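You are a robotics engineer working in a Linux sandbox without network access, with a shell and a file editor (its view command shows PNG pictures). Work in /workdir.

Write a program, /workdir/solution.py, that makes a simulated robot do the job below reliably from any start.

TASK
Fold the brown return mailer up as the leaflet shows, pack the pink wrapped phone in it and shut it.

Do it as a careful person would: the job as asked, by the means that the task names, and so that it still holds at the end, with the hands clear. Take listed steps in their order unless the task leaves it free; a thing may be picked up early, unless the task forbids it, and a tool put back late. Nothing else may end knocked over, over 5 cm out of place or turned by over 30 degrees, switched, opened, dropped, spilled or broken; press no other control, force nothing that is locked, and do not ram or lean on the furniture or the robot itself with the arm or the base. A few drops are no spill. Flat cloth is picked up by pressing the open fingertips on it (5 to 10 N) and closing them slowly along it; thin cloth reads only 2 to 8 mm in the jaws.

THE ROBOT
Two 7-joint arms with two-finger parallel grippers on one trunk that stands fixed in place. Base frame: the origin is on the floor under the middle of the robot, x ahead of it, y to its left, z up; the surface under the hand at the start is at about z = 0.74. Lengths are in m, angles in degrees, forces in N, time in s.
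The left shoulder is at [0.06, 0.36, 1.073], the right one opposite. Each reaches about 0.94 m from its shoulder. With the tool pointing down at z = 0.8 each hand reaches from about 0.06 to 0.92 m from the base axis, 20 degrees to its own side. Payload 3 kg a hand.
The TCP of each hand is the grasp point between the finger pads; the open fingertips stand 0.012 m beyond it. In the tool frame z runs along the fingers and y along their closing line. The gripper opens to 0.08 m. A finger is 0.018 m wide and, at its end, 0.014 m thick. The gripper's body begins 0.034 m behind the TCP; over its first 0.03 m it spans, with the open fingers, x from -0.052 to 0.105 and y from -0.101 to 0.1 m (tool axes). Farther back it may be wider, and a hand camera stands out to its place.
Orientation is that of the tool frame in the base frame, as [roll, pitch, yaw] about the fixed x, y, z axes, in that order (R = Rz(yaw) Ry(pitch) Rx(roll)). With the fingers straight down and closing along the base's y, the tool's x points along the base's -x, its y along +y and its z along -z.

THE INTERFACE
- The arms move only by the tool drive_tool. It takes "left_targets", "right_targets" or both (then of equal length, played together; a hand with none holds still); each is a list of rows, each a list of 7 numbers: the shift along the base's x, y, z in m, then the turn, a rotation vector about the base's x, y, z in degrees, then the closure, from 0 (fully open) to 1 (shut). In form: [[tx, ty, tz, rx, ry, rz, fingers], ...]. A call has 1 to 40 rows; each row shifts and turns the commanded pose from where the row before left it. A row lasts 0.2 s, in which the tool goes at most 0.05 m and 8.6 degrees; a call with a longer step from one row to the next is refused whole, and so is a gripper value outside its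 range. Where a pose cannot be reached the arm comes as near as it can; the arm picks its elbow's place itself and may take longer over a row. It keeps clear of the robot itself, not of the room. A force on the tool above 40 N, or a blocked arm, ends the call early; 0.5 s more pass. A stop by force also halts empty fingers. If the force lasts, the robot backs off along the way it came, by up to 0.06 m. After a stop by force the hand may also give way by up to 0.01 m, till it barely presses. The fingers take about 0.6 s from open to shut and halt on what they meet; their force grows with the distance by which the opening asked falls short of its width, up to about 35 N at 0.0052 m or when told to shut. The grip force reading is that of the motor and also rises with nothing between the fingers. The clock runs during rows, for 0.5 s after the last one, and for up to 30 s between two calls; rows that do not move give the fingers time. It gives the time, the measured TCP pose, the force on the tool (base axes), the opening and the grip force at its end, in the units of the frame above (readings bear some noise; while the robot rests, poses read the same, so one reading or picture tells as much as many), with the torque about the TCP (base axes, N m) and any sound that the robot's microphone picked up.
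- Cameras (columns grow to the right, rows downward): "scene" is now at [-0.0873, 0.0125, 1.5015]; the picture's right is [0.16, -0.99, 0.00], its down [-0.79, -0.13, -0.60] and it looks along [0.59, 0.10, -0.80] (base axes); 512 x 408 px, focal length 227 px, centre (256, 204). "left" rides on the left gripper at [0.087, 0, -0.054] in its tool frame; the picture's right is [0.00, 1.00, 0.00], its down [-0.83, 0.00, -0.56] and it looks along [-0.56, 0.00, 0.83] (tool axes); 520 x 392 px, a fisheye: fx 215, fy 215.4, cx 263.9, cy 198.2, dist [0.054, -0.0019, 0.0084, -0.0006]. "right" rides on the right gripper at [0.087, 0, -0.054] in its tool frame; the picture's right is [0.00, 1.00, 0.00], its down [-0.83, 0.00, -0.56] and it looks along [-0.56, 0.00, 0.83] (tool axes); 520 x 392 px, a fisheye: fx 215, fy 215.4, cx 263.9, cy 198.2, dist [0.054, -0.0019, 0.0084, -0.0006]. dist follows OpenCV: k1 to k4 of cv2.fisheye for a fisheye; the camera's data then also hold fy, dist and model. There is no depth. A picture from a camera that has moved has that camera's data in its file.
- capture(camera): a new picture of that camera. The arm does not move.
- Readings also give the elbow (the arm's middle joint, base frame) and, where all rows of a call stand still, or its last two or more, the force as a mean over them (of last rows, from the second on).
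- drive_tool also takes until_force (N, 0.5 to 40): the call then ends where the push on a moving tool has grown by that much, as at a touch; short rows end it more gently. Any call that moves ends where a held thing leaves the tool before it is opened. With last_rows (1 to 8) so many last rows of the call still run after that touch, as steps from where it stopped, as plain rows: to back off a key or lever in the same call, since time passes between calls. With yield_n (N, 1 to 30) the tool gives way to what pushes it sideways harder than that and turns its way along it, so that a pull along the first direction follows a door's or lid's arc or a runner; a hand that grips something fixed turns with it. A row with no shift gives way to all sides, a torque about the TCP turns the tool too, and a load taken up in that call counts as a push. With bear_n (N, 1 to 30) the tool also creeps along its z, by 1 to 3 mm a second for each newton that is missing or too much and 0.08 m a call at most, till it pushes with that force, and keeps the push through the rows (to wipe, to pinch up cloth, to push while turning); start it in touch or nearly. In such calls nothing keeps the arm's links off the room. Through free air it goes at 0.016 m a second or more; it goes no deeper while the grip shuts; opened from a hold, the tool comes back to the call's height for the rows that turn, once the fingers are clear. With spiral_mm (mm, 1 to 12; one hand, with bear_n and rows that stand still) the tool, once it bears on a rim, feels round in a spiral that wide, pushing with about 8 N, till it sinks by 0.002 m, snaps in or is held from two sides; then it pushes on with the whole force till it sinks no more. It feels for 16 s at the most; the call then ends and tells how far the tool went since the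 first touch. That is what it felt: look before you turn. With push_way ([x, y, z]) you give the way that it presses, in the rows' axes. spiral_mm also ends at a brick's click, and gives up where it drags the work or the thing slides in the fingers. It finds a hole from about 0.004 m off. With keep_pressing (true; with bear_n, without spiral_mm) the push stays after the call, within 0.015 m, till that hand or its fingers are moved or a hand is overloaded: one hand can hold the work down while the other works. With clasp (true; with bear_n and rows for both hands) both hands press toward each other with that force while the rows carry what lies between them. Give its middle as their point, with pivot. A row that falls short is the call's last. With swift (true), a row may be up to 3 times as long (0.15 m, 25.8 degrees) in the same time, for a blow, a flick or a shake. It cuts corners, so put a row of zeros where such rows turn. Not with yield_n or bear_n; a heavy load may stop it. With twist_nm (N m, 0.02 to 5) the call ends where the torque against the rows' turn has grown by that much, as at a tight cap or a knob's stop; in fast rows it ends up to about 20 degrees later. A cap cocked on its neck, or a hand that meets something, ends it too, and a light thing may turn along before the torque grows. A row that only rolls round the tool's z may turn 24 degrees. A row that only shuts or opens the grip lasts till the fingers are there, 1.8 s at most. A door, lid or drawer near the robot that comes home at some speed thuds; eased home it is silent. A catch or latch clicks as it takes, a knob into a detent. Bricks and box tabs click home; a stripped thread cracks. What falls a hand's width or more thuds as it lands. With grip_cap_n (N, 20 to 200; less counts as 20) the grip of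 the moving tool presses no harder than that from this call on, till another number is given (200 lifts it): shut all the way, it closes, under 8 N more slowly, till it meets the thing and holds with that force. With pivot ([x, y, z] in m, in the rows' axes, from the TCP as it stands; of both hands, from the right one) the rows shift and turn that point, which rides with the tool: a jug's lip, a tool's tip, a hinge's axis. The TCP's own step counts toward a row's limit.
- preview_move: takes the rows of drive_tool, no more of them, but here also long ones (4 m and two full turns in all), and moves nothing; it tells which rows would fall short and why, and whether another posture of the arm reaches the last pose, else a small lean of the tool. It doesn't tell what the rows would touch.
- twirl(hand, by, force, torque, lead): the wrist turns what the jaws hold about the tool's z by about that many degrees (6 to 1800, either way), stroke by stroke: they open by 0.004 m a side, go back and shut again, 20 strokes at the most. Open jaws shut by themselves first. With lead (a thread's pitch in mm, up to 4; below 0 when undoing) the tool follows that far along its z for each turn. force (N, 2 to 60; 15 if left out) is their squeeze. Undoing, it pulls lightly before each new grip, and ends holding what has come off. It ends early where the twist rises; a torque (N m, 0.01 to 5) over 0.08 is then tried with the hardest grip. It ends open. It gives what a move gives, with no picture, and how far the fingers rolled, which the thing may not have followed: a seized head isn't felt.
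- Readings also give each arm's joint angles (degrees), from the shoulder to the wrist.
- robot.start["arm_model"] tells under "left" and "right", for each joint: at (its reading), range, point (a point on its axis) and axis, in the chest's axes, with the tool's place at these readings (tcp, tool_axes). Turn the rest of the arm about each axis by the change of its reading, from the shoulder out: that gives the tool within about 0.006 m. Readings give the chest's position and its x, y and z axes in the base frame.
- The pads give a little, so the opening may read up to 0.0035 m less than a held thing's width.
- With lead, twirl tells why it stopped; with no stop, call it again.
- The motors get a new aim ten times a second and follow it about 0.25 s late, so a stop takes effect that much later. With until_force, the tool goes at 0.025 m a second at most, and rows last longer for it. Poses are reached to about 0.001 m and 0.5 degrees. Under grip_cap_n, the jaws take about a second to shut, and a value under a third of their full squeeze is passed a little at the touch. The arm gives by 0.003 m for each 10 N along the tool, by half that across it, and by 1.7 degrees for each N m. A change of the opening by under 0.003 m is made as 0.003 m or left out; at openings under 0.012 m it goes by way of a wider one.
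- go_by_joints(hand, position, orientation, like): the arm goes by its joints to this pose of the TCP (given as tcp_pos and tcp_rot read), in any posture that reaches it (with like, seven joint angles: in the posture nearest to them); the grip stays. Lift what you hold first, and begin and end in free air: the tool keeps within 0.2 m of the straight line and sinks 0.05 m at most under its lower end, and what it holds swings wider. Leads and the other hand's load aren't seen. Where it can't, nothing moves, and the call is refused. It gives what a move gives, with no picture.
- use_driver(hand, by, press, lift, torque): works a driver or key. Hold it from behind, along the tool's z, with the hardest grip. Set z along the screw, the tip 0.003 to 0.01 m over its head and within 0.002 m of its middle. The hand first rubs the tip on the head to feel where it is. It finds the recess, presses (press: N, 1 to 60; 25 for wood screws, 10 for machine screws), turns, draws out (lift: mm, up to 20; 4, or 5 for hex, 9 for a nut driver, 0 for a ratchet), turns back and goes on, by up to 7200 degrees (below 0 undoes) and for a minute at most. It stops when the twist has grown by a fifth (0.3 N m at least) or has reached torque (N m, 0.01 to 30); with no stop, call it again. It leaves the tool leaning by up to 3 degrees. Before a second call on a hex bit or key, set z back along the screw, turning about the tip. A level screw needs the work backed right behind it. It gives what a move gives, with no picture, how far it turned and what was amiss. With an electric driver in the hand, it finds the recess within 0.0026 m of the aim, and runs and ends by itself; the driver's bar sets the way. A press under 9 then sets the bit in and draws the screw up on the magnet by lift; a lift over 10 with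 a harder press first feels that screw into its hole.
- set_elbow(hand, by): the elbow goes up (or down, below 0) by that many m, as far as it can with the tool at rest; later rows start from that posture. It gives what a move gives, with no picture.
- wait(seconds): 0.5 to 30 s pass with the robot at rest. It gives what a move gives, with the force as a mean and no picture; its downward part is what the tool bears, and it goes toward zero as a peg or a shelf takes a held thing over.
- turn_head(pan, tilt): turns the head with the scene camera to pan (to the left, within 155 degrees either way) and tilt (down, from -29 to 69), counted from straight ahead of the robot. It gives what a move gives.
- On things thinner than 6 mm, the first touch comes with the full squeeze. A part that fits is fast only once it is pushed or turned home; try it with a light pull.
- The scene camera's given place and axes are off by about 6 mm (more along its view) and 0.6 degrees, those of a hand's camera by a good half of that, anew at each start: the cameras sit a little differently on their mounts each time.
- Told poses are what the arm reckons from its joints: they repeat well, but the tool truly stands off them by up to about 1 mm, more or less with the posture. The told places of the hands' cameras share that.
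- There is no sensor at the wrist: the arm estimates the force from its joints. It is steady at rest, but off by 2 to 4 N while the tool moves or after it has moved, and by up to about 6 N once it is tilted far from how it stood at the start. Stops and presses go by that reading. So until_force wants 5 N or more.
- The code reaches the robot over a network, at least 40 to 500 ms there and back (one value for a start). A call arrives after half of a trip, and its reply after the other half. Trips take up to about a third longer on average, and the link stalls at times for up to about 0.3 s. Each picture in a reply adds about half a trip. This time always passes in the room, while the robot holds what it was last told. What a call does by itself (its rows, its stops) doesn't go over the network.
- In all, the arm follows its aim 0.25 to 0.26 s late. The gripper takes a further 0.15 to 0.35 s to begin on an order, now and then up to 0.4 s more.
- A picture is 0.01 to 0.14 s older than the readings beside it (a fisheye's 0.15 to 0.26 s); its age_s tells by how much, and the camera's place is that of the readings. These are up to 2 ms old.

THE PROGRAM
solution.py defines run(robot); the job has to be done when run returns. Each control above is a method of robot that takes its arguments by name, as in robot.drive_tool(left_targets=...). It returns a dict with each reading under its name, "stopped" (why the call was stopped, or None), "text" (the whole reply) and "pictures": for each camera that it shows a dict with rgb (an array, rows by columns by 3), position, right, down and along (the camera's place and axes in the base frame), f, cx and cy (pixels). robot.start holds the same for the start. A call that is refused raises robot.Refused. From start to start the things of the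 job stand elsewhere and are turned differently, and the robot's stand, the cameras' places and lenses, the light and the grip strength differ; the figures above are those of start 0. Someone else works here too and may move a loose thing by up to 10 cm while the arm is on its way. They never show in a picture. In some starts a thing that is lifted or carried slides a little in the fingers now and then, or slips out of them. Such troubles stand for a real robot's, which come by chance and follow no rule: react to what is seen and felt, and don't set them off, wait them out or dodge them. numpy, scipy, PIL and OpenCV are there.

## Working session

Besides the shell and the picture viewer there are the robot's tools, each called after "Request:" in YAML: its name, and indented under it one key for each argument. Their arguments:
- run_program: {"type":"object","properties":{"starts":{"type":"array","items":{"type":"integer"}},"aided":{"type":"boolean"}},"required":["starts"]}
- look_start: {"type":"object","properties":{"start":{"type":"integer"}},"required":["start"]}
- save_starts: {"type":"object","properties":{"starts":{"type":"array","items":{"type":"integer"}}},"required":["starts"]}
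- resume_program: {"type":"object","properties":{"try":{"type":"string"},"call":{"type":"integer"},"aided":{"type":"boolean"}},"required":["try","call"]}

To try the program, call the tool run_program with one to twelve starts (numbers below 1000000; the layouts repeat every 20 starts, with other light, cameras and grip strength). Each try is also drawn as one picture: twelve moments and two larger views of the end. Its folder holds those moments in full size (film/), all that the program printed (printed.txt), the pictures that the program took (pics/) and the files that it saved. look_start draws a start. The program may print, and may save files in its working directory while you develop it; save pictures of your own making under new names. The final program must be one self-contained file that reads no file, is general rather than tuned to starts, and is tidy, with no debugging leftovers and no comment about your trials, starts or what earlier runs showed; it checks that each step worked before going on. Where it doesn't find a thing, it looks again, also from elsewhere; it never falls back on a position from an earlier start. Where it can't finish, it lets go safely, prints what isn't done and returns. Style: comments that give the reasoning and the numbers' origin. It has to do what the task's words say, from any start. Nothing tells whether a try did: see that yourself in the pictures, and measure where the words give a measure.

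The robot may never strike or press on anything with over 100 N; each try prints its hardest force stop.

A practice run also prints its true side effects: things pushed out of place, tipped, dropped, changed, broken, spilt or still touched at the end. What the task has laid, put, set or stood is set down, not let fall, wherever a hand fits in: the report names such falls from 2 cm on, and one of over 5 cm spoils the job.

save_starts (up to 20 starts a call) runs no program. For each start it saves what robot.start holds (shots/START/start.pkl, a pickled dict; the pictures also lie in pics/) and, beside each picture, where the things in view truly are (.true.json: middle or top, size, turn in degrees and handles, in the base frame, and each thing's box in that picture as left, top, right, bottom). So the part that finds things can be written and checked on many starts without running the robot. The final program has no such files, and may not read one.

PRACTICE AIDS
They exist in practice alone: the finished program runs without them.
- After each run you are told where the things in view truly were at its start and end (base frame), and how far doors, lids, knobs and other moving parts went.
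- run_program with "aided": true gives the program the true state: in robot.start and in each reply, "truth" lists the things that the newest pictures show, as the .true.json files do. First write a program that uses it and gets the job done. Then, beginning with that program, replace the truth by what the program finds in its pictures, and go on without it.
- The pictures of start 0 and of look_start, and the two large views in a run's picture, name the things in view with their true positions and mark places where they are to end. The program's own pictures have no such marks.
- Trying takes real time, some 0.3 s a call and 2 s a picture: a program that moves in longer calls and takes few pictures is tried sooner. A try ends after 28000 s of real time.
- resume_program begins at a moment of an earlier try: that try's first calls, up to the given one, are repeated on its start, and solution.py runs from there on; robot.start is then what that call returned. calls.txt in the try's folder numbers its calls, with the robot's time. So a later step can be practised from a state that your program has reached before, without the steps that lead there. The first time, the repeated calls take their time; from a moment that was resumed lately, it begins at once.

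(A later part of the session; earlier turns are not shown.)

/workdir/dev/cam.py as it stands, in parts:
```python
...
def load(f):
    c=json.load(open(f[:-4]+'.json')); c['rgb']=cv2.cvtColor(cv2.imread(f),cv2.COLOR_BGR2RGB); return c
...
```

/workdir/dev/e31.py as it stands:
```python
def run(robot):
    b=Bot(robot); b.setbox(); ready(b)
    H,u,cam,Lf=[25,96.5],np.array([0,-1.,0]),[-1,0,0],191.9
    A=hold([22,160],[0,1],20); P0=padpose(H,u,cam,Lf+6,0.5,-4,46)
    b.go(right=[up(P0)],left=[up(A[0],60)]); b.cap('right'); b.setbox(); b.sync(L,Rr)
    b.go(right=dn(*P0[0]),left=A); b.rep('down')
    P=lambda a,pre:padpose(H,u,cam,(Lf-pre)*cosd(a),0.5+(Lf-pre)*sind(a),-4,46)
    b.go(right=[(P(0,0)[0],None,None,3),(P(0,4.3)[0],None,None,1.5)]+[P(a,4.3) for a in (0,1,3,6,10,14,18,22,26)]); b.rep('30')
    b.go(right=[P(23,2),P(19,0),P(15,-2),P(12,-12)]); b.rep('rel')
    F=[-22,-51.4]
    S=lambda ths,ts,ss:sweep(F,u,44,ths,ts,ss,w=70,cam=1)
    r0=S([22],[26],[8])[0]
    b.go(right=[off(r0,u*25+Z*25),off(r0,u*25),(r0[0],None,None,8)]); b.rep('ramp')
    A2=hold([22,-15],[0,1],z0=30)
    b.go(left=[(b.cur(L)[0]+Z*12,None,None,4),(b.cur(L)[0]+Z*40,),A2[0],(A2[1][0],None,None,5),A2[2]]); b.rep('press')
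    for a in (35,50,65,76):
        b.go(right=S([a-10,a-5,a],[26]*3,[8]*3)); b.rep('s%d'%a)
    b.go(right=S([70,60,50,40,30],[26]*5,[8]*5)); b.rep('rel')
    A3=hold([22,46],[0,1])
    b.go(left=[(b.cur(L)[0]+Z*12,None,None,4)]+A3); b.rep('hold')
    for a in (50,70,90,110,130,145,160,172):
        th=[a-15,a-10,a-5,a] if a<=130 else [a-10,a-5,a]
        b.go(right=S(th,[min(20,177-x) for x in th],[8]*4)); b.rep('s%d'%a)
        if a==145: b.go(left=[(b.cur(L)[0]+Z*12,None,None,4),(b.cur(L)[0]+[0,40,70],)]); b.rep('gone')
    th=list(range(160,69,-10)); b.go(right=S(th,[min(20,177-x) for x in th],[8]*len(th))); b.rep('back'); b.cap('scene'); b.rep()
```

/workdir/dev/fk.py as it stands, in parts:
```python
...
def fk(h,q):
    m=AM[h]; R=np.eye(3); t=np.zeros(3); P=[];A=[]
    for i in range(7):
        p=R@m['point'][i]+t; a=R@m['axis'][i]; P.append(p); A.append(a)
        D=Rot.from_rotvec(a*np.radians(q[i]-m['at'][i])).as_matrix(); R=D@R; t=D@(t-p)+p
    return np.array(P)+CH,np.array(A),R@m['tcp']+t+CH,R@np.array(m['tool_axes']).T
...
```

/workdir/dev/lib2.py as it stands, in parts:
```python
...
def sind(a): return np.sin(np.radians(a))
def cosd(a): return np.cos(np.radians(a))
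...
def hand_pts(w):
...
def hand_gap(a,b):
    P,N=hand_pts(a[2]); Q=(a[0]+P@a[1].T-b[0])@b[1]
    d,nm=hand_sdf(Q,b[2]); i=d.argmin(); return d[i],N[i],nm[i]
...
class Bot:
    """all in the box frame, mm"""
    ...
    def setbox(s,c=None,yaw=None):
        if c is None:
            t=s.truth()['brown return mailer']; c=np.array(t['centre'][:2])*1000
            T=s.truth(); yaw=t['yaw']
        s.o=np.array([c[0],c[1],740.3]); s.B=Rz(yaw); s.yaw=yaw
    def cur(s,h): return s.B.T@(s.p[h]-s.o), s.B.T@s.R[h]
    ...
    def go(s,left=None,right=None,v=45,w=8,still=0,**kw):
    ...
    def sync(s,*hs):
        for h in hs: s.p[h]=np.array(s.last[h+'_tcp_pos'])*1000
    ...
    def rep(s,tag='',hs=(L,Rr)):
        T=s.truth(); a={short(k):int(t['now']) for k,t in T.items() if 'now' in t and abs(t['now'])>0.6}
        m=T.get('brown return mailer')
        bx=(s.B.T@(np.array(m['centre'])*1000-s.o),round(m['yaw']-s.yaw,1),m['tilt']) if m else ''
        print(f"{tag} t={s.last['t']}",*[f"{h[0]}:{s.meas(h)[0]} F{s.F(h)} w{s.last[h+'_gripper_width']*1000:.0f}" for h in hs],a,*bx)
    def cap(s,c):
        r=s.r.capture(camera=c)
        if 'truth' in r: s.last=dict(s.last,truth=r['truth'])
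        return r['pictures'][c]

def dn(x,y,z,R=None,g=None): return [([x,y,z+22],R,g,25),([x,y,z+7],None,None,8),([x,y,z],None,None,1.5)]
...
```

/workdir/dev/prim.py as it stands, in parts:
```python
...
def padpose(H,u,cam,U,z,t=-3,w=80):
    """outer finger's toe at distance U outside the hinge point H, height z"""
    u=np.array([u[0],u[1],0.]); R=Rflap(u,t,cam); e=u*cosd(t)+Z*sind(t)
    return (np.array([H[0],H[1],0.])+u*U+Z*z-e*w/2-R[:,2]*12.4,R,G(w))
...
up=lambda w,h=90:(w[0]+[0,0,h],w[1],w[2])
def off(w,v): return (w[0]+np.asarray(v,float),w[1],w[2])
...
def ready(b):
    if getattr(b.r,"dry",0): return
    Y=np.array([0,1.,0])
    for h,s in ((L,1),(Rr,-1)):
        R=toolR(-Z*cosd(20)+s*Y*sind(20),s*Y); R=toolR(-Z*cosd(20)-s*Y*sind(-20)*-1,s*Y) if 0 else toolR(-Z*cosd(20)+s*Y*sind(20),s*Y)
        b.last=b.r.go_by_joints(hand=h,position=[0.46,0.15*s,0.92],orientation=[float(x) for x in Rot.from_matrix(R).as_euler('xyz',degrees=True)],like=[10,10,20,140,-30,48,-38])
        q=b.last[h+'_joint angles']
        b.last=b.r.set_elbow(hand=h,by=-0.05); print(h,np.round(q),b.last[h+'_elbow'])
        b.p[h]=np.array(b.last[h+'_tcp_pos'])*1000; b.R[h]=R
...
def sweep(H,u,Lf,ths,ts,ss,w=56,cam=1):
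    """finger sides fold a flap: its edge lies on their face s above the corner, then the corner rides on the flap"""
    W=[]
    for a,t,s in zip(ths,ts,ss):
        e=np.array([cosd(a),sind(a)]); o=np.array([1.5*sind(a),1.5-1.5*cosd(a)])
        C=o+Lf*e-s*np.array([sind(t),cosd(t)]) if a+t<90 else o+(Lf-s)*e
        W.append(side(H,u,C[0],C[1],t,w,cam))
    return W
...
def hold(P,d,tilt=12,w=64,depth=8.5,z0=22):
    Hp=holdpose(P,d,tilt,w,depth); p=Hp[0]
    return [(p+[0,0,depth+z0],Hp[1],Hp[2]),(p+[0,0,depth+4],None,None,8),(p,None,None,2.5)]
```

Request:
run_program:
  starts: [17]
  aided: true

```text
start 17: the program ran to its end; ended at 322 s after 140 calls; force stops 0; side effects: none; picture: runs/048_start17/film.png
truly, at the start (base frame, m): brown return mailer middle [0.426, 0.065, 0.741], turned -17.0 degrees; pink wrapped phone middle [0.539, -0.114, 0.751], turned 156.0 degrees; brown return mailer inside top [0.427, 0.068, 0.743], turned -17.0 degrees; red front shell middle [0.564, -0.318, 0.751], turned -90.0 degrees; white keypad middle [0.424, -0.318, 0.756], turned -90.0 degrees; brown return mailer right front ear middle [0.512, -0.038, 0.741], turned to -0.0 degrees (shut 90.0, open 0.0); green keypad board middle [0.564, -0.403, 0.754], turned -90.0 degrees; small display middle [0.424, -0.403, 0.755], turned -90.0 degrees; large parts board middle [0.507, -0.403, 0.746], turned -90.0 degrees; brown return mailer front wall middle [0.405, -0.006, 0.741], turned to 0.0 degrees (shut 90.0, open 0.0); brown return mailer tuck flap middle [0.49, 0.27, 0.741], turned to -0.0 degrees (shut 90.0, open 0.0); brown return mailer right inner wall middle [0.586, 0.016, 0.741], turned to 0.0 degrees (shut 90.0, open 0.0); brown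 return mailer right wall top middle [0.562, 0.023, 0.741], turned to 0.0 degrees (shut 90.0, open 0.0); brown return mailer lid middle [0.469, 0.205, 0.741], turned to -0.0 degrees (shut 90.0, open 0.0); brown return mailer right outer wall middle [0.537, 0.03, 0.741], turned to -0.0 degrees (shut 90.0, open 0.0); brown return mailer left lid wing middle [0.376, 0.235, 0.741], turned to 0.0 degrees (shut 90.0, open 0.0)
truly, at the end (base frame, m): brown return mailer middle [0.426, 0.065, 0.741], turned -17.0 degrees; pink wrapped phone middle [0.471, -0.145, 0.751], turned 156.0 degrees; brown return mailer inside top [0.427, 0.068, 0.743], turned -17.0 degrees; brown return mailer back wall middle [0.448, 0.135, 0.741], turned to -0.0 degrees (shut 90.0, open 0.0); brown return mailer right outer wall middle [0.537, 0.03, 0.741], turned to -0.0 degrees (shut 90.0, open 0.0); brown return mailer right back ear middle [0.555, 0.101, 0.741], turned to 0.0 degrees (shut 90.0, open 0.0); brown return mailer front wall middle [0.405, -0.006, 0.741], turned to 0.0 degrees (shut 90.0, open 0.0); brown return mailer right wall top middle [0.562, 0.023, 0.741], turned to 0.0 degrees (shut 90.0, open 0.0); brown return mailer right front ear middle [0.512, -0.038, 0.741], turned to -0.0 degrees (shut 90.0, open 0.0); brown return mailer right inner wall middle [0.586, 0.016, 0.741], turned to 0.0 degrees (shut 90.0, open 0.0); brown return mailer lid middle [0.469, 0.205, 0.741], turned to -0.0 degrees (shut 90.0, open 0.0); brown return mailer right lid wing middle [0.563, 0.177, 0.741], turned to 0.0 degrees (shut 90.0, open 0.0); brown return mailer left outer wall middle [0.315, 0.099, 0.741], turned to -0.0 degrees (shut 90.0, open 0.0); brown return mailer left back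 ear middle [0.341, 0.167, 0.741], turned to 0.0 degrees (shut 90.0, open 0.0); brown return mailer left front ear middle [0.298, 0.028, 0.741], turned to -0.0 degrees (shut 90.0, open 0.0); brown return mailer left wall top middle [0.291, 0.106, 0.741], turned to -0.0 degrees (shut 90.0, open 0.0)
truly, parts that move: brown return mailer right front ear turns from 90 (shut) to 0 (open) degrees: -0 at the start, -0 to -0 on the way, -0 at the end; brown return mailer front wall turns from 90 (shut) to 0 (open) degrees: 0 at the start, 0 to 0 on the way, 0 at the end; brown return mailer tuck flap turns from 90 (shut) to 0 (open) degrees: -0 at the start, -0 to -0 on the way, -0 at the end; brown return mailer right inner wall turns from 90 (shut) to 0 (open) degrees: 0 at the start, 0 to 0 on the way, 0 at the end; brown return mailer right wall top turns from 90 (shut) to 0 (open) degrees: 0 at the start, 0 to 0 on the way, 0 at the end; brown return mailer lid turns from 90 (shut) to 0 (open) degrees: -0 at the start, -0 to -0 on the way, -0 at the end; brown return mailer right outer wall turns from 90 (shut) to 0 (open) degrees: -0 at the start, -0 to -0 on the way, -0 at the end; brown return mailer left lid wing turns from 90 (shut) to 0 (open) degrees: 0 at the start, 0 to 0 on the way, 0 at the end
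d (1 is at the shoulder); short by 0.012 m and 1.0 degrees)']
STOPPED None
R 50 0 -45 12 12 0 140 sep 83 short 1
   !! ['right hand out of reach, approached as far as the arm can: row 24 (row 24: joint 7 at its end (1 is at the shoulder); short by 0.0 m and 5.0 degrees)']
STOPPED None
   !! ['right hand out of reach, approached as far as the arm can: row 4 (row 4: joint 7 at its end (1 is at the shoulder); short by 0.0 m and 8.0 degrees)']
STOPPED None
R 53 0 170 12 0 -80 -40 sep 125 short -1
   !! ['right hand out of reach, approached as far as the arm can: row 7 (row 7: joint 2, 7 at its end (1 is at the shoulder); short by 0.001 m and 7.0 degrees)']
STOPPED None
   !! ['right hand out of reach, approached as far as the arm can: row 2 (row 2: joint 2, 7 at its end (1 is at the shoulder); short by 0.001 m and 5.0 degrees)']
STOPPED None
   !! ['right hand out of reach, approached as far as the arm can: row 1 (row 1: joint 2, 7 at its end (1 is at the shoulder); short by 0.031 m and 0.0 degrees)']
STOPPED None
   !! ['right hand out of reach, approached as far as the arm can: row 1 (row 1: joint 2, 7 at its end (1 is at the shoulder); short by 0.026 m and 1.0 degrees)']
STOPPED None
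   !! ['right hand out of reach, approached as far as the arm can: row 1 (row 1: joint 2, 7 at its end (1 is at the shoulder); short by 0.025 m and 0.0 degrees)']
STOPPED None
   !! ['right hand out of reach, approached as far as the arm can: row 1 (row 1: joint 2, 7 at its end (1 is at the shoulder); short by 0.021 m and 1.0 degrees)']
STOPPED None
   !! ['right hand out of reach, approached as far as the arm can: row 1 (row 1: joint 2, 7 at its end (1 is at the shoulder); short by 0.011 m and 1.0 degrees)']
STOPPED None
   !! ['right hand out of reach, approached as far as the arm can: row 1 (row 1: joint 2, 7 at its end (1 is at the shoulder); short by 0.032 m and 0.0 degrees)']
STOPPED None
R 62 90 -45 0 0 -80 0 sep 202 short 0
   !! ['right hand out of reach, approached as far as the arm can: row 9 (row 9: the arm would meet the other arm; short by 0.009 m and 0.0 degrees)']
STOPPED None
R 63 0 45 0 40 -40 140 sep 85 short 19
R 64 90 90 40 25 0 25 sep 138 short -0
R 65 0 90 12 0 40 -40 sep 150 short -0
R 66 170 0 0 0 -40 0 sep 163 short 1
R 67 0 90 25 25 -40 50 sep 74 short -0
R 68 90 170 0 25 -40 0 sep 158 short 0
R 69 90 90 0 25 0 140 sep 138 short -0
.
.
.
.
.
.
.
.
.
.
.
.
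.
.
.
.
.
.
.
.
.
.
.
.
.
.
.
.
.
.
.
.
.
.
.
.
.
.
.
.
.
.
.
.
.
.
.
.
.
.
.
.
.
.
.
.
.
.
.
.
```

```bash
cd /workdir; grep '^R ' runs/048_start17/printed.txt | awk '$12>3' ; grep -c '^R ' runs/048_start17/printed.txt; cat > tmp/g3.py <<'EOF'
import sys,pickle; sys.path.insert(0,'dev')
from fk import *
from lib2 import *
D=pickle.load(open('runs/048_start17/guard.pkl','rb'))
for d in D:
    l=d['last']; txt=l['text']; trip='would meet' in txt
    other=('out of reach' in txt) and not trip
    if other: continue
    H={}
    for h in ('left','right'):
        P,A,t,R=fk(h,l[h+'_joint angles']); H[h]=(t*1000,R,60,P*1000,A)
    res=[]
    for a,b in (('left','right'),('right','left')):
        # hand a (no links) against axis of link7 of b and wrist centre of b
        Pt,N=hand_pts(60); m=~np.isin(N,('l7','l6')); Q=H[a][0]+Pt[m]@H[a][1].T; loc=(Q-H[b][0])@H[b][1]
        dd=np.hypot(np.hypot(loc[:,0],loc[:,1]),loc[:,2]-np.clip(loc[:,2],-230,-110)); i=dd.argmin()
        res.append((round(dd[i]),str(N[m][i]),loc[i].round()))
    s=np.linspace(-230,-110,25); ax=[H[h][0]+np.outer(s,H[h][1][:,2]) for h in H]
    aa=np.linalg.norm(ax[0][:,None]-ax[1][None],axis=2).min()
    if trip or d['short']>3 or min(res[0][0],res[1][0])<85: print(d['k'],'TRIP' if trip or d['short']>3 else '    ',round(d['short']),'ax',round(aa),min(res,key=lambda r:r[0]),'gap',round(hand_gap(H['left'][:3],H['right'][:3])[0]))
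P,A,t,R=fk('left',D[0]['last']['left_joint angles']); print(((P-t)@R*1000).round())
EOF
python tmp/g3.py
```

```text
R 63 0 45 0 40 -40 140 sep 85 short 19
35
1      0 ax 156 (60, 'cam', array([ -60.,   -2., -113.])) gap 8
2      0 ax 165 (59, 'cam', array([  42.,  -43., -156.])) gap 5
25      0 ax 161 (77, 'body', array([-49.,  57., -90.])) gap 5
27      0 ax 178 (52, 'body', array([ -51.,   -4., -103.])) gap 5
28      1 ax 164 (61, 'cam', array([  33.,  -51., -184.])) gap 6
29      -1 ax 114 (60, 'bbox', array([  -1.,  -60., -224.])) gap 5
30      1 ax 166 (66, 'cam', array([-57., -22., -84.])) gap 5
32      1 ax 139 (62, 'bbox', array([ -57.,  -24., -201.])) gap 7
33      0 ax 168 (72, 'cam', array([-56., -26., -72.])) gap 6
36      0 ax 160 (63, 'cam', array([-38., -39., -79.])) gap 6
37      0 ax 172 (57, 'body', array([ -33.,   46., -140.])) gap 9
39      0 ax 190 (61, 'body', array([ -58.,   19., -156.])) gap 8
40      0 ax 188 (62, 'body', array([ -55.,   29., -166.])) gap 7
41      -1 ax 177 (59, 'body', array([ -47.,  -36., -153.])) gap 6
42      0 ax 118 (66, 'bbox', array([ -66.,    0., -107.])) gap 8
50      1 ax 154 (63, 'body', array([ -46.,   43., -196.])) gap 8
63 TRIP 19 ax 159 (74, 'tip', array([ -51.,  -54., -151.])) gap 21
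65      0 ax 176 (84, 'body', array([-58.,   7., -49.])) gap 5
66      1 ax 168 (69, 'cam', array([-62., -10., -81.])) gap 8
67      0 ax 179 (51, 'body', array([ -49.,  -17., -114.])) gap 7
69      0 ax 183 (58, 'body', array([   4.,  -58., -214.])) gap 4
[[ 410.  171. -315.]
 [ 410.  171. -315.]
 [ 331.   39. -591.]
 [ 266.    4. -556.]
 [  86.  -19. -207.]
 [  86.  -19. -207.]
 [  -0.    0. -100.]]
```

```bash
cd /workdir; cat runs/047_start17/calls.txt | cut -c1-150; cat > solution.py <<'EOF'
import pickle
def run(robot):
    pickle.dump({k:v for k,v in robot.start.items() if k!='pictures'},open('st.pkl','wb')); print(robot.start['text'])
EOF
```

```text
1 3.4 s drive_tool
2 3.5 s capture
3 6.3 s drive_tool
4 9.7 s drive_tool
5 11.1 s drive_tool
6 15.2 s drive_tool
7 19.7 s drive_tool
8 20.9 s drive_tool
9 22.6 s drive_tool
10 23.4 s drive_tool
```

```bash
cd /workdir; sed -i 's/if getattr(b.r,"dry",0): return/if type(b.r).__name__=="Fake": return/' dev/prim.py; python - <<'EOF'
s=open('dev/e31.py').read()
s=s.replace("[25,96.5]","[25,51.5]").replace(",191.9",",146.9")
s=s.replace("hold([22,160],[0,1],20)","hold([22,82],[0,1],22)").replace("(0,1,3,6,10,14,18,22,26)","(0,1,3,6,10,14,18,22,26,30,34,38,42)").replace("[P(23,2),P(19,0),P(15,-2),P(12,-12)]","[P(37,2),P(31,0),P(25,-2),P(20,-12)]")
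open('dev/e31.py','w').write(s)
EOF
cat dev/lib2.py dev/prim.py dev/e31.py > solution.py; python dev/dry.py 17 | grep '##' -A1 | cut -c1-150
```

```text
   ## hands 8 bbox fing row 2
s76 t=23.6 l:[ 22.  -21.2   8.5] F[0. 0. 0.] w64 r:[-22.  -75.1  43.3] F[0. 0. 0.] w70 {} [0.  0.  0.7] 0.0 0
```

Request:
run_program:
  starts: [17]
  aided: true

```text
start 17: the program ran to its end; ended at 47 s after 23 calls; force stops 1, the hardest at 45 N; side effects: return box is still touched; return box front is still touched; picture: runs/049_start17/film.png
truly, at the start (base frame, m): brown return mailer middle [0.426, 0.065, 0.741], turned -17.0 degrees; pink wrapped phone middle [0.539, -0.114, 0.751], turned 156.0 degrees; brown return mailer inside top [0.427, 0.068, 0.743], turned -17.0 degrees; red front shell middle [0.564, -0.318, 0.751], turned -90.0 degrees; white keypad middle [0.424, -0.318, 0.756], turned -90.0 degrees; brown return mailer right front ear middle [0.512, -0.038, 0.741], turned to -0.0 degrees (shut 90.0, open 0.0); green keypad board middle [0.564, -0.403, 0.754], turned -90.0 degrees; small display middle [0.424, -0.403, 0.755], turned -90.0 degrees; large parts board middle [0.507, -0.403, 0.746], turned -90.0 degrees; brown return mailer front wall middle [0.405, -0.006, 0.741], turned to 0.0 degrees (shut 90.0, open 0.0); brown return mailer tuck flap middle [0.49, 0.27, 0.741], turned to -0.0 degrees (shut 90.0, open 0.0); brown return mailer right inner wall middle [0.586, 0.016, 0.741], turned to 0.0 degrees (shut 90.0, open 0.0); brown return mailer right wall top middle [0.562, 0.023, 0.741], turned to 0.0 degrees (shut 90.0, open 0.0); brown return mailer lid middle [0.469, 0.205, 0.741], turned to -0.0 degrees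 (shut 90.0, open 0.0); brown return mailer right outer wall middle [0.537, 0.03, 0.741], turned to -0.0 degrees (shut 90.0, open 0.0); brown return mailer left lid wing middle [0.376, 0.235, 0.741], turned to 0.0 degrees (shut 90.0, open 0.0)
truly, at the end (base frame, m): brown return mailer middle [0.434, 0.079, 0.754], turned -19.0 degrees; pink wrapped phone middle [0.539, -0.114, 0.751], turned 156.0 degrees; brown return mailer inside top [0.435, 0.083, 0.754], turned -19.0 degrees; brown return mailer front wall middle [0.416, 0.024, 0.787], turned to 55.9 degrees (shut 90.0, open 0.0); brown return mailer back wall middle [0.457, 0.147, 0.742], turned to 14.2 degrees (shut 90.0, open 0.0); brown return mailer left front ear middle [0.31, 0.06, 0.786], turned to -0.4 degrees (shut 90.0, open 0.0); brown return mailer right back ear middle [0.563, 0.11, 0.742], turned to 0.1 degrees (shut 90.0, open 0.0); brown return mailer right outer wall middle [0.544, 0.042, 0.755], turned to 1.7 degrees (shut 90.0, open 0.0); brown return mailer lid middle [0.48, 0.216, 0.742], turned to 0.2 degrees (shut 90.0, open 0.0); brown return mailer left outer wall middle [0.324, 0.116, 0.755], turned to 1.6 degrees (shut 90.0, open 0.0); brown return mailer right wall top middle [0.569, 0.034, 0.755], turned to -0.0 degrees (shut 90.0, open 0.0); brown return mailer right front ear middle [0.522, -0.011, 0.786], turned to -0.0 degrees (shut 90.0, open 0.0); brown return mailer right lid wing middle [0.573, 0.186, 0.743], turned to 0.2 degrees (shut 90.0, open 0.0); brown return mailer left wall top middle [0.3, 0.124, 0.755], turned to -0.0 degrees (shut 90.0, open 0.0); brown return mailer left back ear middle [0.351, 0.182, 0.742], turned to 0.1 degrees (shut 90.0, open 0.0);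 brown return mailer right inner wall middle [0.592, 0.026, 0.756], turned to -0.0 degrees (shut 90.0, open 0.0)
truly, parts that move: brown return mailer right front ear turns from 90 (shut) to 0 (open) degrees: -0 at the start, -0 to 0.4 on the way, -0 at the end; brown return mailer front wall turns from 90 (shut) to 0 (open) degrees: 0 at the start, 0 to 71.1 on the way, 55.9 at the end; brown return mailer tuck flap turns from 90 (shut) to 0 (open) degrees: -0 at the start, -0 to -0 on the way, -0 at the end; brown return mailer right inner wall turns from 90 (shut) to 0 (open) degrees: 0 at the start, 0 to 0 on the way, -0 at the end; brown return mailer right wall top turns from 90 (shut) to 0 (open) degrees: 0 at the start, 0 to 0 on the way, -0 at the end; brown return mailer lid turns from 90 (shut) to 0 (open) degrees: -0 at the start, -0 to 0.5 on the way, 0.2 at the end; brown return mailer right outer wall turns from 90 (shut) to 0 (open) degrees: -0 at the start, -0 to 2.7 on the way, 1.7 at the end; brown return mailer left lid wing turns from 90 (shut) to 0 (open) degrees: 0 at the start, 0 to 0.1 on the way, 0.1 at the end
 -23.2 -101.8   16.1] F[ 1.5  0.2 -1.4] w70 {'bwall': 10, 'Rout': 2, 'Lout': 2} [ 0.7  1.2 10.7] 0.0 10
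press t=29.1 l:[ 22.6 -21.4  16.5] F[-4.6  1.5 17.8] w64 r:[ -22.7 -102.4   15. ] F[ 1.7 -2.1 -5.8] w70 {'fwall': 18, 'Rout': 1, 'bwall': 10, 'Lout': 1} [1.3 2.5 0.7] 0.0 0
s35 t=30.3 l:[ 22.7 -21.4  16.5] F[-3.9  1.2 17.2] w64 r:[-22.8 -98.5  24.1] F[ 0.3 -2.9 -5.3] w70 {'fwall': 31, 'Rout': 1, 'bwall': 10, 'Lout': 1} [1.3 2.5 0.7] 0.0 0
s50 t=31.5 l:[ 22.7 -21.4  16.5] F[-4.2  1.7 17.5] w64 r:[-22.7 -91.3  33.5] F[ 0.2 -5.2 -2.3] w70 {'fwall': 46, 'Rout': 1, 'bwall': 10, 'Lout': 1} [1.3 2.5 0.7] 0.0 0
s65 t=32.7 l:[ 22.6 -21.3  16.5] F[-3.6  0.9 17.1] w64 r:[-22.8 -81.8  40.7] F[ 1.4 -4.7 -0.3] w70 {'fwall': 61, 'Rout': 1, 'bwall': 10, 'Lout': 1} [1.3 2.5 0.7] 0.0 0
   ## hands 8 bbox fing row 2
s76 t=33.9 l:[ 22.6 -21.3  16.5] F[-4.4  1.6 17.8] w64 r:[-22.6 -75.6  42.3] F[ 0.4 -4.6 -1.6] w70 {'fwall': 71, 'Rout': 1, 'bwall': 10, 'Lout': 1} [1.3 2.5 0.7] 0.0 0
rel t=35.5 l:[ 22.6 -21.3  16.5] F[-4.3  1.8 17.8] w64 r:[-23.3 -99.3  22.3] F[ 1.4  1.2 -0.4] w70 {'fwall': 33, 'Rout': 1, 'bwall': 10, 'Lout': 1} [1.3 2.5 0.7] 0.0 0
hold t=38.7 l:[22.7 39.9 16.3] F[-4.5  2.1 21.6] w64 r:[-23.1 -99.4  22.4] F[ 1.5  0.9 -1.1] w70 {'fwall': 33, 'bwall': 10, 'Rout': 1, 'Lout': 1} [1.3 2.5 0.7] 0.0 0
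s50 t=40.1 l:[22.9 39.8 16.3] F[-4.1  2.1 21.6] w64 r:[-22.4 -90.8  35. ] F[ 1.  -2.9 -0.7] w70 {'fwall': 47, 'bwall': 10, 'Rout': 1, 'Lout': 1} [1.3 2.5 0.7] 0.0 0
s70 t=41.5 l:[23.  39.9 16.3] F[-4.2  2.3 22.2] w64 r:[-22.4 -78.5  43.2] F[ 0.9 -5.1 -0.7] w70 {'fwall': 66, 'bwall': 10, 'Rout': 1, 'Lout': 1} [1.3 2.5 1.7] 0.0 0
s90 t=42.9 l:[23.  40.9 17.8] F[-5.8  5.  25.1] w64 r:[-22.7 -66.2  45.6] F[ 1.1 -4.7 -2.5] w70 {'fwall': 61, 'bwall': 11, 'Rout': 2, 'Lout': 2} [ 1.   3.5 10.7] 0.0 11
s110 t=44.3 l:[23.3 42.4 19.6] F[-8.   9.4 29.9] w64 r:[-22.4 -58.5  41.5] F[ -1.2 -18.3  -3.9] w70 {'fwall': 57, 'bwall': 15, 'Rout': 2, 'Lout': 2} [ 1.4  5.7 14.7] -1.0 16
s130 t=45.9 l:[24.9 48.1 18.3] F[-1.8 20.7 26.3] w64 r:[-22.2 -52.5  36.8] F[ -2.1 -33.6   0.6] w70 {'fwall': 62, 'bwall': 14, 'Rout': 2, 'Lout': 2} [ 2.8 11.3 12.7] -1.0 13
   !! ['stopped in row 3 (right hand): the force on the tool passed its limit at 45 N (the readings are from after the stop); the commanded pose is now the measured one']
STOPPED stopped in row 3 (right hand): the force on the tool passed its limit at 45 N (the readings are from after the stop); the commanded pose is now the measured one
```

```bash
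cd /workdir; head -12 runs/049_start17/printed.txt | cut -c1-220; cat runs/049_start17/calls.txt; cat dev/e31.py
```

```text
left [ 16.   3.  16. 138. -22.  52. -42.] [0.24, 0.4429, 1.3331]
right [ 20.   3.  12. 138. -22.  52. -42.] [0.2409, -0.4459, 1.331]
down t=15.2 l:[22.7 78.7 17.2] F[-6.7  2.8 23. ] w64 r:[ 24.  -78.8  14.5] F[-2.  -1.4  9.2] w46 {} [ 0.3 -1.   1.7] 0.0 0
30 t=19.5 l:[23.3 79.9 17.1] F[-4.2  5.8 22. ] w64 r:[ 24.3 -35.3 111.7] F[  0.9 -11.3   6.8] w47 {'bwall': 38, 'fwall': 7, 'Rout': 2, 'Lout': 2} [ 1.6 12.  33.7] 0.0 39
rel t=20.9 l:[23.3 79.8 17.1] F[-4.5  5.2 22. ] w64 r:[ 24.1 -75.2  68.9] F[ 1.4 -0.  -0.3] w46 {'bwall': 10, 'Rout': 2, 'Lout': 2} [ 0.7  1.2 10.7] 0.0 10
ramp t=24.9 l:[23.3 79.8 17.1] F[-4.1  5.1 21.9] w64 r:[ -23.2 -101.8   16.1] F[ 1.5  0.2 -1.4] w70 {'bwall': 10, 'Rout': 2, 'Lout': 2} [ 0.7  1.2 10.7] 0.0 10
press t=29.1 l:[ 22.6 -21.4  16.5] F[-4.6  1.5 17.8] w64 r:[ -22.7 -102.4   15. ] F[ 1.7 -2.1 -5.8] w70 {'fwall': 18, 'Rout': 1, 'bwall': 10, 'Lout': 1} [1.3 2.5 0.7] 0.0 0
s35 t=30.3 l:[ 22.7 -21.4  16.5] F[-3.9  1.2 17.2] w64 r:[-22.8 -98.5  24.1] F[ 0.3 -2.9 -5.3] w70 {'fwall': 31, 'Rout': 1, 'bwall': 10, 'Lout': 1} [1.3 2.5 0.7] 0.0 0
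s50 t=31.5 l:[ 22.7 -21.4  16.5] F[-4.2  1.7 17.5] w64 r:[-22.7 -91.3  33.5] F[ 0.2 -5.2 -2.3] w70 {'fwall': 46, 'Rout': 1, 'bwall': 10, 'Lout': 1} [1.3 2.5 0.7] 0.0 0
s65 t=32.7 l:[ 22.6 -21.3  16.5] F[-3.6  0.9 17.1] w64 r:[-22.8 -81.8  40.7] F[ 1.4 -4.7 -0.3] w70 {'fwall': 61, 'Rout': 1, 'bwall': 10, 'Lout': 1} [1.3 2.5 0.7] 0.0 0
   ## hands 8 bbox fing row 2
s76 t=33.9 l:[ 22.6 -21.3  16.5] F[-4.4  1.6 17.8] w64 r:[-22.6 -75.6  42.3] F[ 0.4 -4.6 -1.6] w70 {'fwall': 71, 'Rout': 1, 'bwall': 10, 'Lout': 1} [1.3 2.5 0.7] 0.0 0
1 2.0 s go_by_joints
2 4.3 s set_elbow
3 6.5 s go_by_joints
4 9.1 s set_elbow
5 12.5 s drive_tool
6 12.6 s capture
7 15.2 s drive_tool
8 19.5 s drive_tool
9 20.9 s drive_tool
10 24.9 s drive_tool
11 29.1 s drive_tool
12 30.3 s drive_tool
13 31.5 s drive_tool
14 32.7 s drive_tool
15 33.9 s drive_tool
16 35.5 s drive_tool
17 38.7 s drive_tool
18 40.1 s drive_tool
19 41.5 s drive_tool
20 42.9 s drive_tool
21 44.3 s drive_tool
22 45.9 s drive_tool
23 47.0 s drive_tool
def run(robot):
    b=Bot(robot); b.setbox(); ready(b)
    H,u,cam,Lf=[25,51.5],np.array([0,-1.,0]),[-1,0,0],146.9
    A=hold([22,82],[0,1],22); P0=padpose(H,u,cam,Lf+6,0.5,-4,46)
    b.go(right=[up(P0)],left=[up(A[0],60)]); b.cap('right'); b.setbox(); b.sync(L,Rr)
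    b.go(right=dn(*P0[0]),left=A); b.rep('down')
    P=lambda a,pre:padpose(H,u,cam,(Lf-pre)*cosd(a),0.5+(Lf-pre)*sind(a),-4,46)
    b.go(right=[(P(0,0)[0],None,None,3),(P(0,4.3)[0],None,None,1.5)]+[P(a,4.3) for a in (0,1,3,6,10,14,18,22,26,30,34,38,42)]); b.rep('30')
    b.go(right=[P(37,2),P(31,0),P(25,-2),P(20,-12)]); b.rep('rel')
    F=[-22,-51.4]
    S=lambda ths,ts,ss:sweep(F,u,44,ths,ts,ss,w=70,cam=1)
    r0=S([22],[26],[8])[0]
    b.go(right=[off(r0,u*25+Z*25),off(r0,u*25),(r0[0],None,None,8)]); b.rep('ramp')
    A2=hold([22,-15],[0,1],z0=30)
    b.go(left=[(b.cur(L)[0]+Z*12,None,None,4),(b.cur(L)[0]+Z*40,),A2[0],(A2[1][0],None,None,5),A2[2]]); b.rep('press')
    for a in (35,50,65,76):
        b.go(right=S([a-10,a-5,a],[26]*3,[8]*3)); b.rep('s%d'%a)
    b.go(right=S([70,60,50,40,30],[26]*5,[8]*5)); b.rep('rel')
    A3=hold([22,46],[0,1])
    b.go(left=[(b.cur(L)[0]+Z*12,None,None,4)]+A3); b.rep('hold')
    for a in (50,70,90,110,130,145,160,172):
        th=[a-15,a-10,a-5,a] if a<=130 else [a-10,a-5,a]
        b.go(right=S(th,[min(20,177-x) for x in th],[8]*4)); b.rep('s%d'%a)
        if a==145: b.go(left=[(b.cur(L)[0]+Z*12,None,None,4),(b.cur(L)[0]+[0,40,70],)]); b.rep('gone')
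    th=list(range(160,69,-10)); b.go(right=S(th,[min(20,177-x) for x in th],[8]*len(th))); b.rep('back'); b.cap('scene'); b.rep()
```

View /workdir/runs/049_start17/film.png

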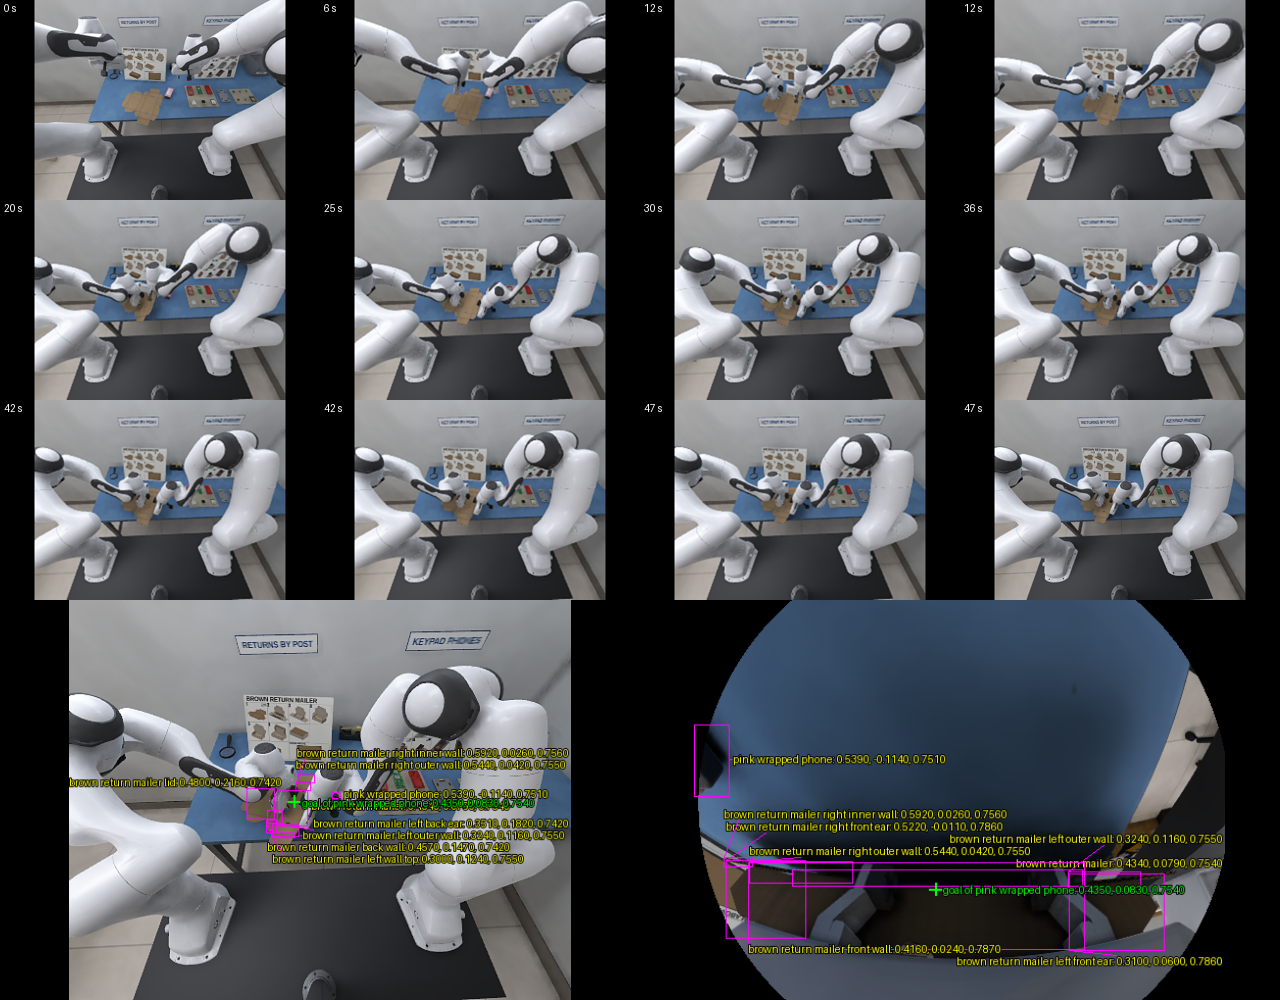

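```bash
cd /workdir; cat >> dev/prim.py <<'EOF'
Yv=np.array([0,1.,0]); Xv=np.array([1.,0,0])
def lift(b,h,d=50,side=(0,0,0)):
    p=b.cur(h)[0]; return [(p+Z*13,None,None,5),(p+Z*d+side,)]
def s1(b):
    H,u,cam,Lf=[25,51.5],-Yv,[-1,0,0],146.9
    A=hold([22,82],[0,1],22); P0=padpose(H,u,cam,Lf+6,0.8,-4,46)
    b.go(right=[up(P0)],left=[up(A[0],60)]); b.cap('right'); b.setbox(); b.sync(L,Rr)
    b.go(right=dn(*P0[0]),left=A); b.rep('down')
    P=lambda a,pre:padpose(H,u,cam,(Lf-pre)*cosd(a),0.8+(Lf-pre)*sind(a),-4,46)
    b.go(right=[(P(0,0)[0],None,None,3),(P(0,4.3)[0],None,None,1.5)]+[P(a,4.3) for a in (0,1,3,6,10,14,18,22,26,30,34,38,42)]+[P(37,2),P(31,0),P(25,-2),P(20,-12)]); b.rep('rel')
def s2(b,log=True):
    F=[-22,-50.4]; u=-Yv
    T=lambda a:np.interp(a,[22,60,100,140,172],[26,35,35,28,6])
    S=lambda ths:sweep(F,u,44,ths,[T(a) for a in ths],[np.interp(a,[22,45,130,172],[7,6,11,11]) for a in ths],w=70,cam=1)
    r0=S([20])[0]
    b.go(right=[off(r0,u*25+Z*25),off(r0,u*25),(r0[0],None,None,8)]); b.rep('ramp')
    A2=hold([22,16],[0,1],20,depth=9.5,z0=20)
    b.go(left=lift(b,L,40)+A2); b.rep('press')
    for a in (40,60,80,100,120,140):
        b.go(right=S([a-15,a-10,a-5,a])); b.rep('s%d'%a)
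    b.go(left=lift(b,L,60,(0,60,0))); b.rep('gone')
    b.go(right=S([146,152,158,163,168,172]),still=3); b.rep('172')
    b.go(right=S(list(range(164,69,-8)))+[off(S([70])[0],u*20+Z*40)]); b.rep('back'); b.cap('right'); b.rep()
def s3(b):
    Bk=[-15,51.5]; u=Yv
    def S(ths):
        return sweep(Bk,u,183,ths,[np.interp(a,[10,30,90,135,168],[26,45,48,28,10]) for a in ths],[np.interp(a,[10,45,85,135,168],[9,9,14,125,143]) for a in ths],w=70,cam=1)
    r0=S([9])[0]; A=hold([-166,0],[-1,0],22,w=64,depth=9,z0=70)
    b.go(left=[off(r0,u*25+Z*60),off(r0,u*25)],right=[up(A[0],50)]+A); b.rep('ready')
    for a in (25,50,75,100,125,150):
        b.go(left=S([a-20,a-15,a-10,a-5,a] if a>25 else [9,12,16,20,25])); b.rep('b%d'%a)
    b.go(left=S([155,160,164,168]),still=3); b.rep('168')
    b.go(left=S(list(range(160,69,-6)))); b.rep('back'); b.cap('scene'); b.rep()
EOF
cat > dev/e33.py <<'EOF'
def run(robot):
    b=Bot(robot); b.setbox(); ready(b)
    s1(b); s2(b); b.setbox(); s3(b)
EOF
cat dev/lib2.py dev/prim.py dev/e33.py > solution.py; python dev/dry.py 17 | grep '##' -A1 | cut -c1-150
```

```text
(no output)
```

Request:
run_program:
  starts: [17]
  aided: true

```text
start 17: the program ran to its end; ended at 66 s after 30 calls; force stops 0; side effects: return box front is still touched; return box right front ear is still touched; return box left inner is still touched; picture: runs/050_start17/film.png
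truly, at the start (base frame, m): brown return mailer middle [0.426, 0.065, 0.741], turned -17.0 degrees; pink wrapped phone middle [0.539, -0.114, 0.751], turned 156.0 degrees; brown return mailer inside top [0.427, 0.068, 0.743], turned -17.0 degrees; red front shell middle [0.564, -0.318, 0.751], turned -90.0 degrees; white keypad middle [0.424, -0.318, 0.756], turned -90.0 degrees; brown return mailer right front ear middle [0.512, -0.038, 0.741], turned to -0.0 degrees (shut 90.0, open 0.0); green keypad board middle [0.564, -0.403, 0.754], turned -90.0 degrees; small display middle [0.424, -0.403, 0.755], turned -90.0 degrees; large parts board middle [0.507, -0.403, 0.746], turned -90.0 degrees; brown return mailer front wall middle [0.405, -0.006, 0.741], turned to 0.0 degrees (shut 90.0, open 0.0); brown return mailer tuck flap middle [0.49, 0.27, 0.741], turned to -0.0 degrees (shut 90.0, open 0.0); brown return mailer right inner wall middle [0.586, 0.016, 0.741], turned to 0.0 degrees (shut 90.0, open 0.0); brown return mailer right wall top middle [0.562, 0.023, 0.741], turned to 0.0 degrees (shut 90.0, open 0.0); brown return mailer lid middle [0.469, 0.205, 0.741], turned to -0.0 degrees (shut 90.0, open 0.0); brown return mailer right outer wall middle [0.537, 0.03, 0.741], turned to -0.0 degrees (shut 90.0, open 0.0); brown return mailer left lid wing middle [0.376, 0.235, 0.741], turned to 0.0 degrees (shut 90.0, open 0.0)
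truly, at the end (base frame, m): brown return mailer middle [0.235, 0.025, 0.704], turned -95.0 degrees; pink wrapped phone middle [0.539, -0.114, 0.751], turned 156.0 degrees; brown return mailer inside top [0.238, 0.024, 0.707], turned -95.0 degrees; brown return mailer left back ear middle [0.302, 0.127, 0.757], turned to 0.0 degrees (shut 90.0, open 0.0); brown return mailer left outer wall middle [0.245, 0.14, 0.714], turned to -2.1 degrees (shut 90.0, open 0.0); brown return mailer left wall top middle [0.248, 0.166, 0.716], turned to -0.3 degrees (shut 90.0, open 0.0); brown return mailer left inner wall middle [0.25, 0.191, 0.717], turned to 0.3 degrees (shut 90.0, open 0.0); brown return mailer left front ear middle [0.187, 0.141, 0.704], turned to -7.6 degrees (shut 90.0, open 0.0); brown return mailer left lid wing middle [0.351, 0.104, 0.812], turned to 1.0 degrees (shut 90.0, open 0.0); brown return mailer back wall middle [0.294, 0.016, 0.748], turned to 15.4 degrees (shut 90.0, open 0.0); brown return mailer front wall middle [0.18, 0.03, 0.696], turned to 90.6 degrees (shut 90.0, open 0.0); brown return mailer lid middle [0.342, 0.007, 0.801], turned to 0.2 degrees (shut 90.0, open 0.0); brown return mailer tuck flap middle [0.387, -0.002, 0.852], turned to 1.3 degrees (shut 90.0, open 0.0); brown return mailer right back ear middle [0.284, -0.095, 0.736], turned to 0.2 degrees (shut 90.0, open 0.0); brown return mailer right lid wing middle [0.335, -0.09, 0.793], turned to 0.2 degrees (shut 90.0, open 0.0); brown return mailer right outer wall middle [0.226, -0.09, 0.693], turned to 0.2 degrees (shut 90.0, open 0.0)
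truly, parts that move: brown return mailer right front ear turns from 90 (shut) to 0 (open) degrees: -0 at the start, -20.2 to -0 on the way, -7.1 at the end; brown return mailer front wall turns from 90 (shut) to 0 (open) degrees: 0 at the start, 0 to 146.8 on the way, 90.6 at the end; brown return mailer tuck flap turns from 90 (shut) to 0 (open) degrees: -0 at the start, -0 to 2.3 on the way, 1.3 at the end; brown return mailer right inner wall turns from 90 (shut) to 0 (open) degrees: 0 at the start, 0 to 0 on the way, 0 at the end; brown return mailer right wall top turns from 90 (shut) to 0 (open) degrees: 0 at the start, 0 to 0 on the way, 0 at the end; brown return mailer lid turns from 90 (shut) to 0 (open) degrees: -0 at the start, -0.1 to 10.4 on the way, 0.2 at the end; brown return mailer right outer wall turns from 90 (shut) to 0 (open) degrees: -0 at the start, -0.1 to 2 on the way, 0.2 at the end; brown return mailer left lid wing turns from 90 (shut) to 0 (open) degrees: 0 at the start, -1.8 to 2.4 on the way, 1 at the end
': 9, 'Lfear': -20, 'Lout': 0, 'Rfear': -20} [-0.1 10.4  0.7] 0.0 0
back t=43.7 l:[22.5 72.1 68.3] F[-1.8 -1.6 -0.1] w64 r:[-21.7 -98.3  80.1] F[ 0.3  1.5 -0.8] w70 {'bwall': 9, 'fwall': 81, 'Lfear': -7, 'Rfear': -7} [-0.  24.   1.7] 0.0 0
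 t=43.7 l:[22.5 72.1 68.3] F[-1.8 -1.6 -0.1] w64 r:[-21.7 -98.3  80.1] F[ 0.3  1.5 -0.8] w70 {'bwall': 9, 'fwall': 81, 'Lfear': -7, 'Rfear': -7} [-0.  24.   1.7] 0.0 0
ready t=50.6 l:[-15.  267.   28.1] F[-0.2 -0.7  1.1] w70 r:[-163.4    0.9   14.7] F[ 2.1 -6.7 15.4] w63 {'Linn': -5, 'Ltop': -6, 'Lout': -4, 'Lfear': -7, 'fwall': 81, 'bwall': 9} [-1.5  1.6  6.7] 1.0 4
b25 t=52.2 l:[-15.4 226.6  75.5] F[-0.8  0.3  1.8] w70 r:[-163.6    0.9   14.5] F[ 2.3 -7.2 15.4] w63 {'Linn': -5, 'Ltop': -6, 'Lout': -5, 'Lfear': -7, 'lid': 1, 'bwall': 16, 'fwall': 81} [-2.5  1.3 11.7] 0.0 5
b50 t=53.8 l:[-14.8 178.9 135.7] F[-1.9  0.7  1.7] w70 r:[-164.1    1.2   14.1] F[ 1.  -5.4 12.6] w64 {'tuck': 1, 'Linn': -3, 'Ltop': -5, 'Lout': -6, 'Lfear': -7, 'lid': 9, 'bwall': 31, 'fwall': 81} [-5.2 -6.8 20.7] -2.0 7
b75 t=55.4 l:[-16.  112.  167.7] F[-1.2 -1.7  0.7] w70 r:[-165.5    1.6   13.8] F[-2.8 -4.5 11.9] w64 {'Lout': -7, 'Linn': 1, 'tuck': 1, 'Lfear': -7, 'lid': 10, 'bwall': 34, 'fwall': 81} [-38.9 -61.   33.7] -24.0 21
b100 t=57.0 l:[-15.6  45.2 138.8] F[-0.2  2.1  3.4] w70 r:[-165.9    1.9   14.1] F[-4.  -5.3 10.6] w64 {'Lout': 0, 'tuck': 2, 'lid': 10, 'Lfear': -7, 'bwall': 34, 'fwall': 81} [ -86.1 -101.6   17.7] -48.0 26
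b125 t=58.6 l:[-15.5  20.6  74. ] F[-0.4 -0.7  1. ] w70 r:[-166.9    1.7   13.1] F[-6.7 -4.   7.9] w64 {'Lwing': 2, 'Lfear': -7, 'tuck': 1, 'lid': 2, 'bwall': 18, 'fwall': 80} [-149.5 -119.9  -21.3] -71.0 34
b150 t=60.2 l:[-15.3  22.5  36.2] F[-1.1  1.8  1.1] w70 r:[-166.5    2.    13.5] F[-5.  -3.9  8.3] w64 {'Lout': -1, 'Lfear': -7, 'bwall': 14, 'tuck': 1, 'fwall': 88} [-170.6 -119.1  -29.3] -77.0 27
168 t=62.2 l:[-15.   23.8  22.5] F[ 0.2  1.1 -0.7] w70 r:[-166.2    1.9   13.6] F[-4.7 -5.   9.4] w64 {'Lout': -2, 'Lwing': -1, 'Lfear': -7, 'bwall': 14, 'tuck': 1, 'fwall': 95} [-173.8 -119.   -31.3] -78.0 27
back t=66.0 l:[-15.6 126.5 163.6] F[ 1.  -2.   2.4] w70 r:[-166.2    1.9   13.4] F[-4.6 -5.2 10. ] w64 {'Lout': -2, 'Lfear': -7, 'Lwing': 1, 'bwall': 15, 'fwall': 90, 'tuck': 1} [-170.9 -118.1  -36.3] -78.0 32
 t=66.0 l:[-15.6 126.5 163.6] F[ 1.  -2.   2.4] w70 r:[-166.2    1.9   13.4] F[-4.6 -5.2 10. ] w64 {'Lout': -2, 'Lfear': -7, 'Lwing': 1, 'bwall': 15, 'fwall': 90, 'tuck': 1} [-170.9 -118.1  -36.3] -78.0 33
```

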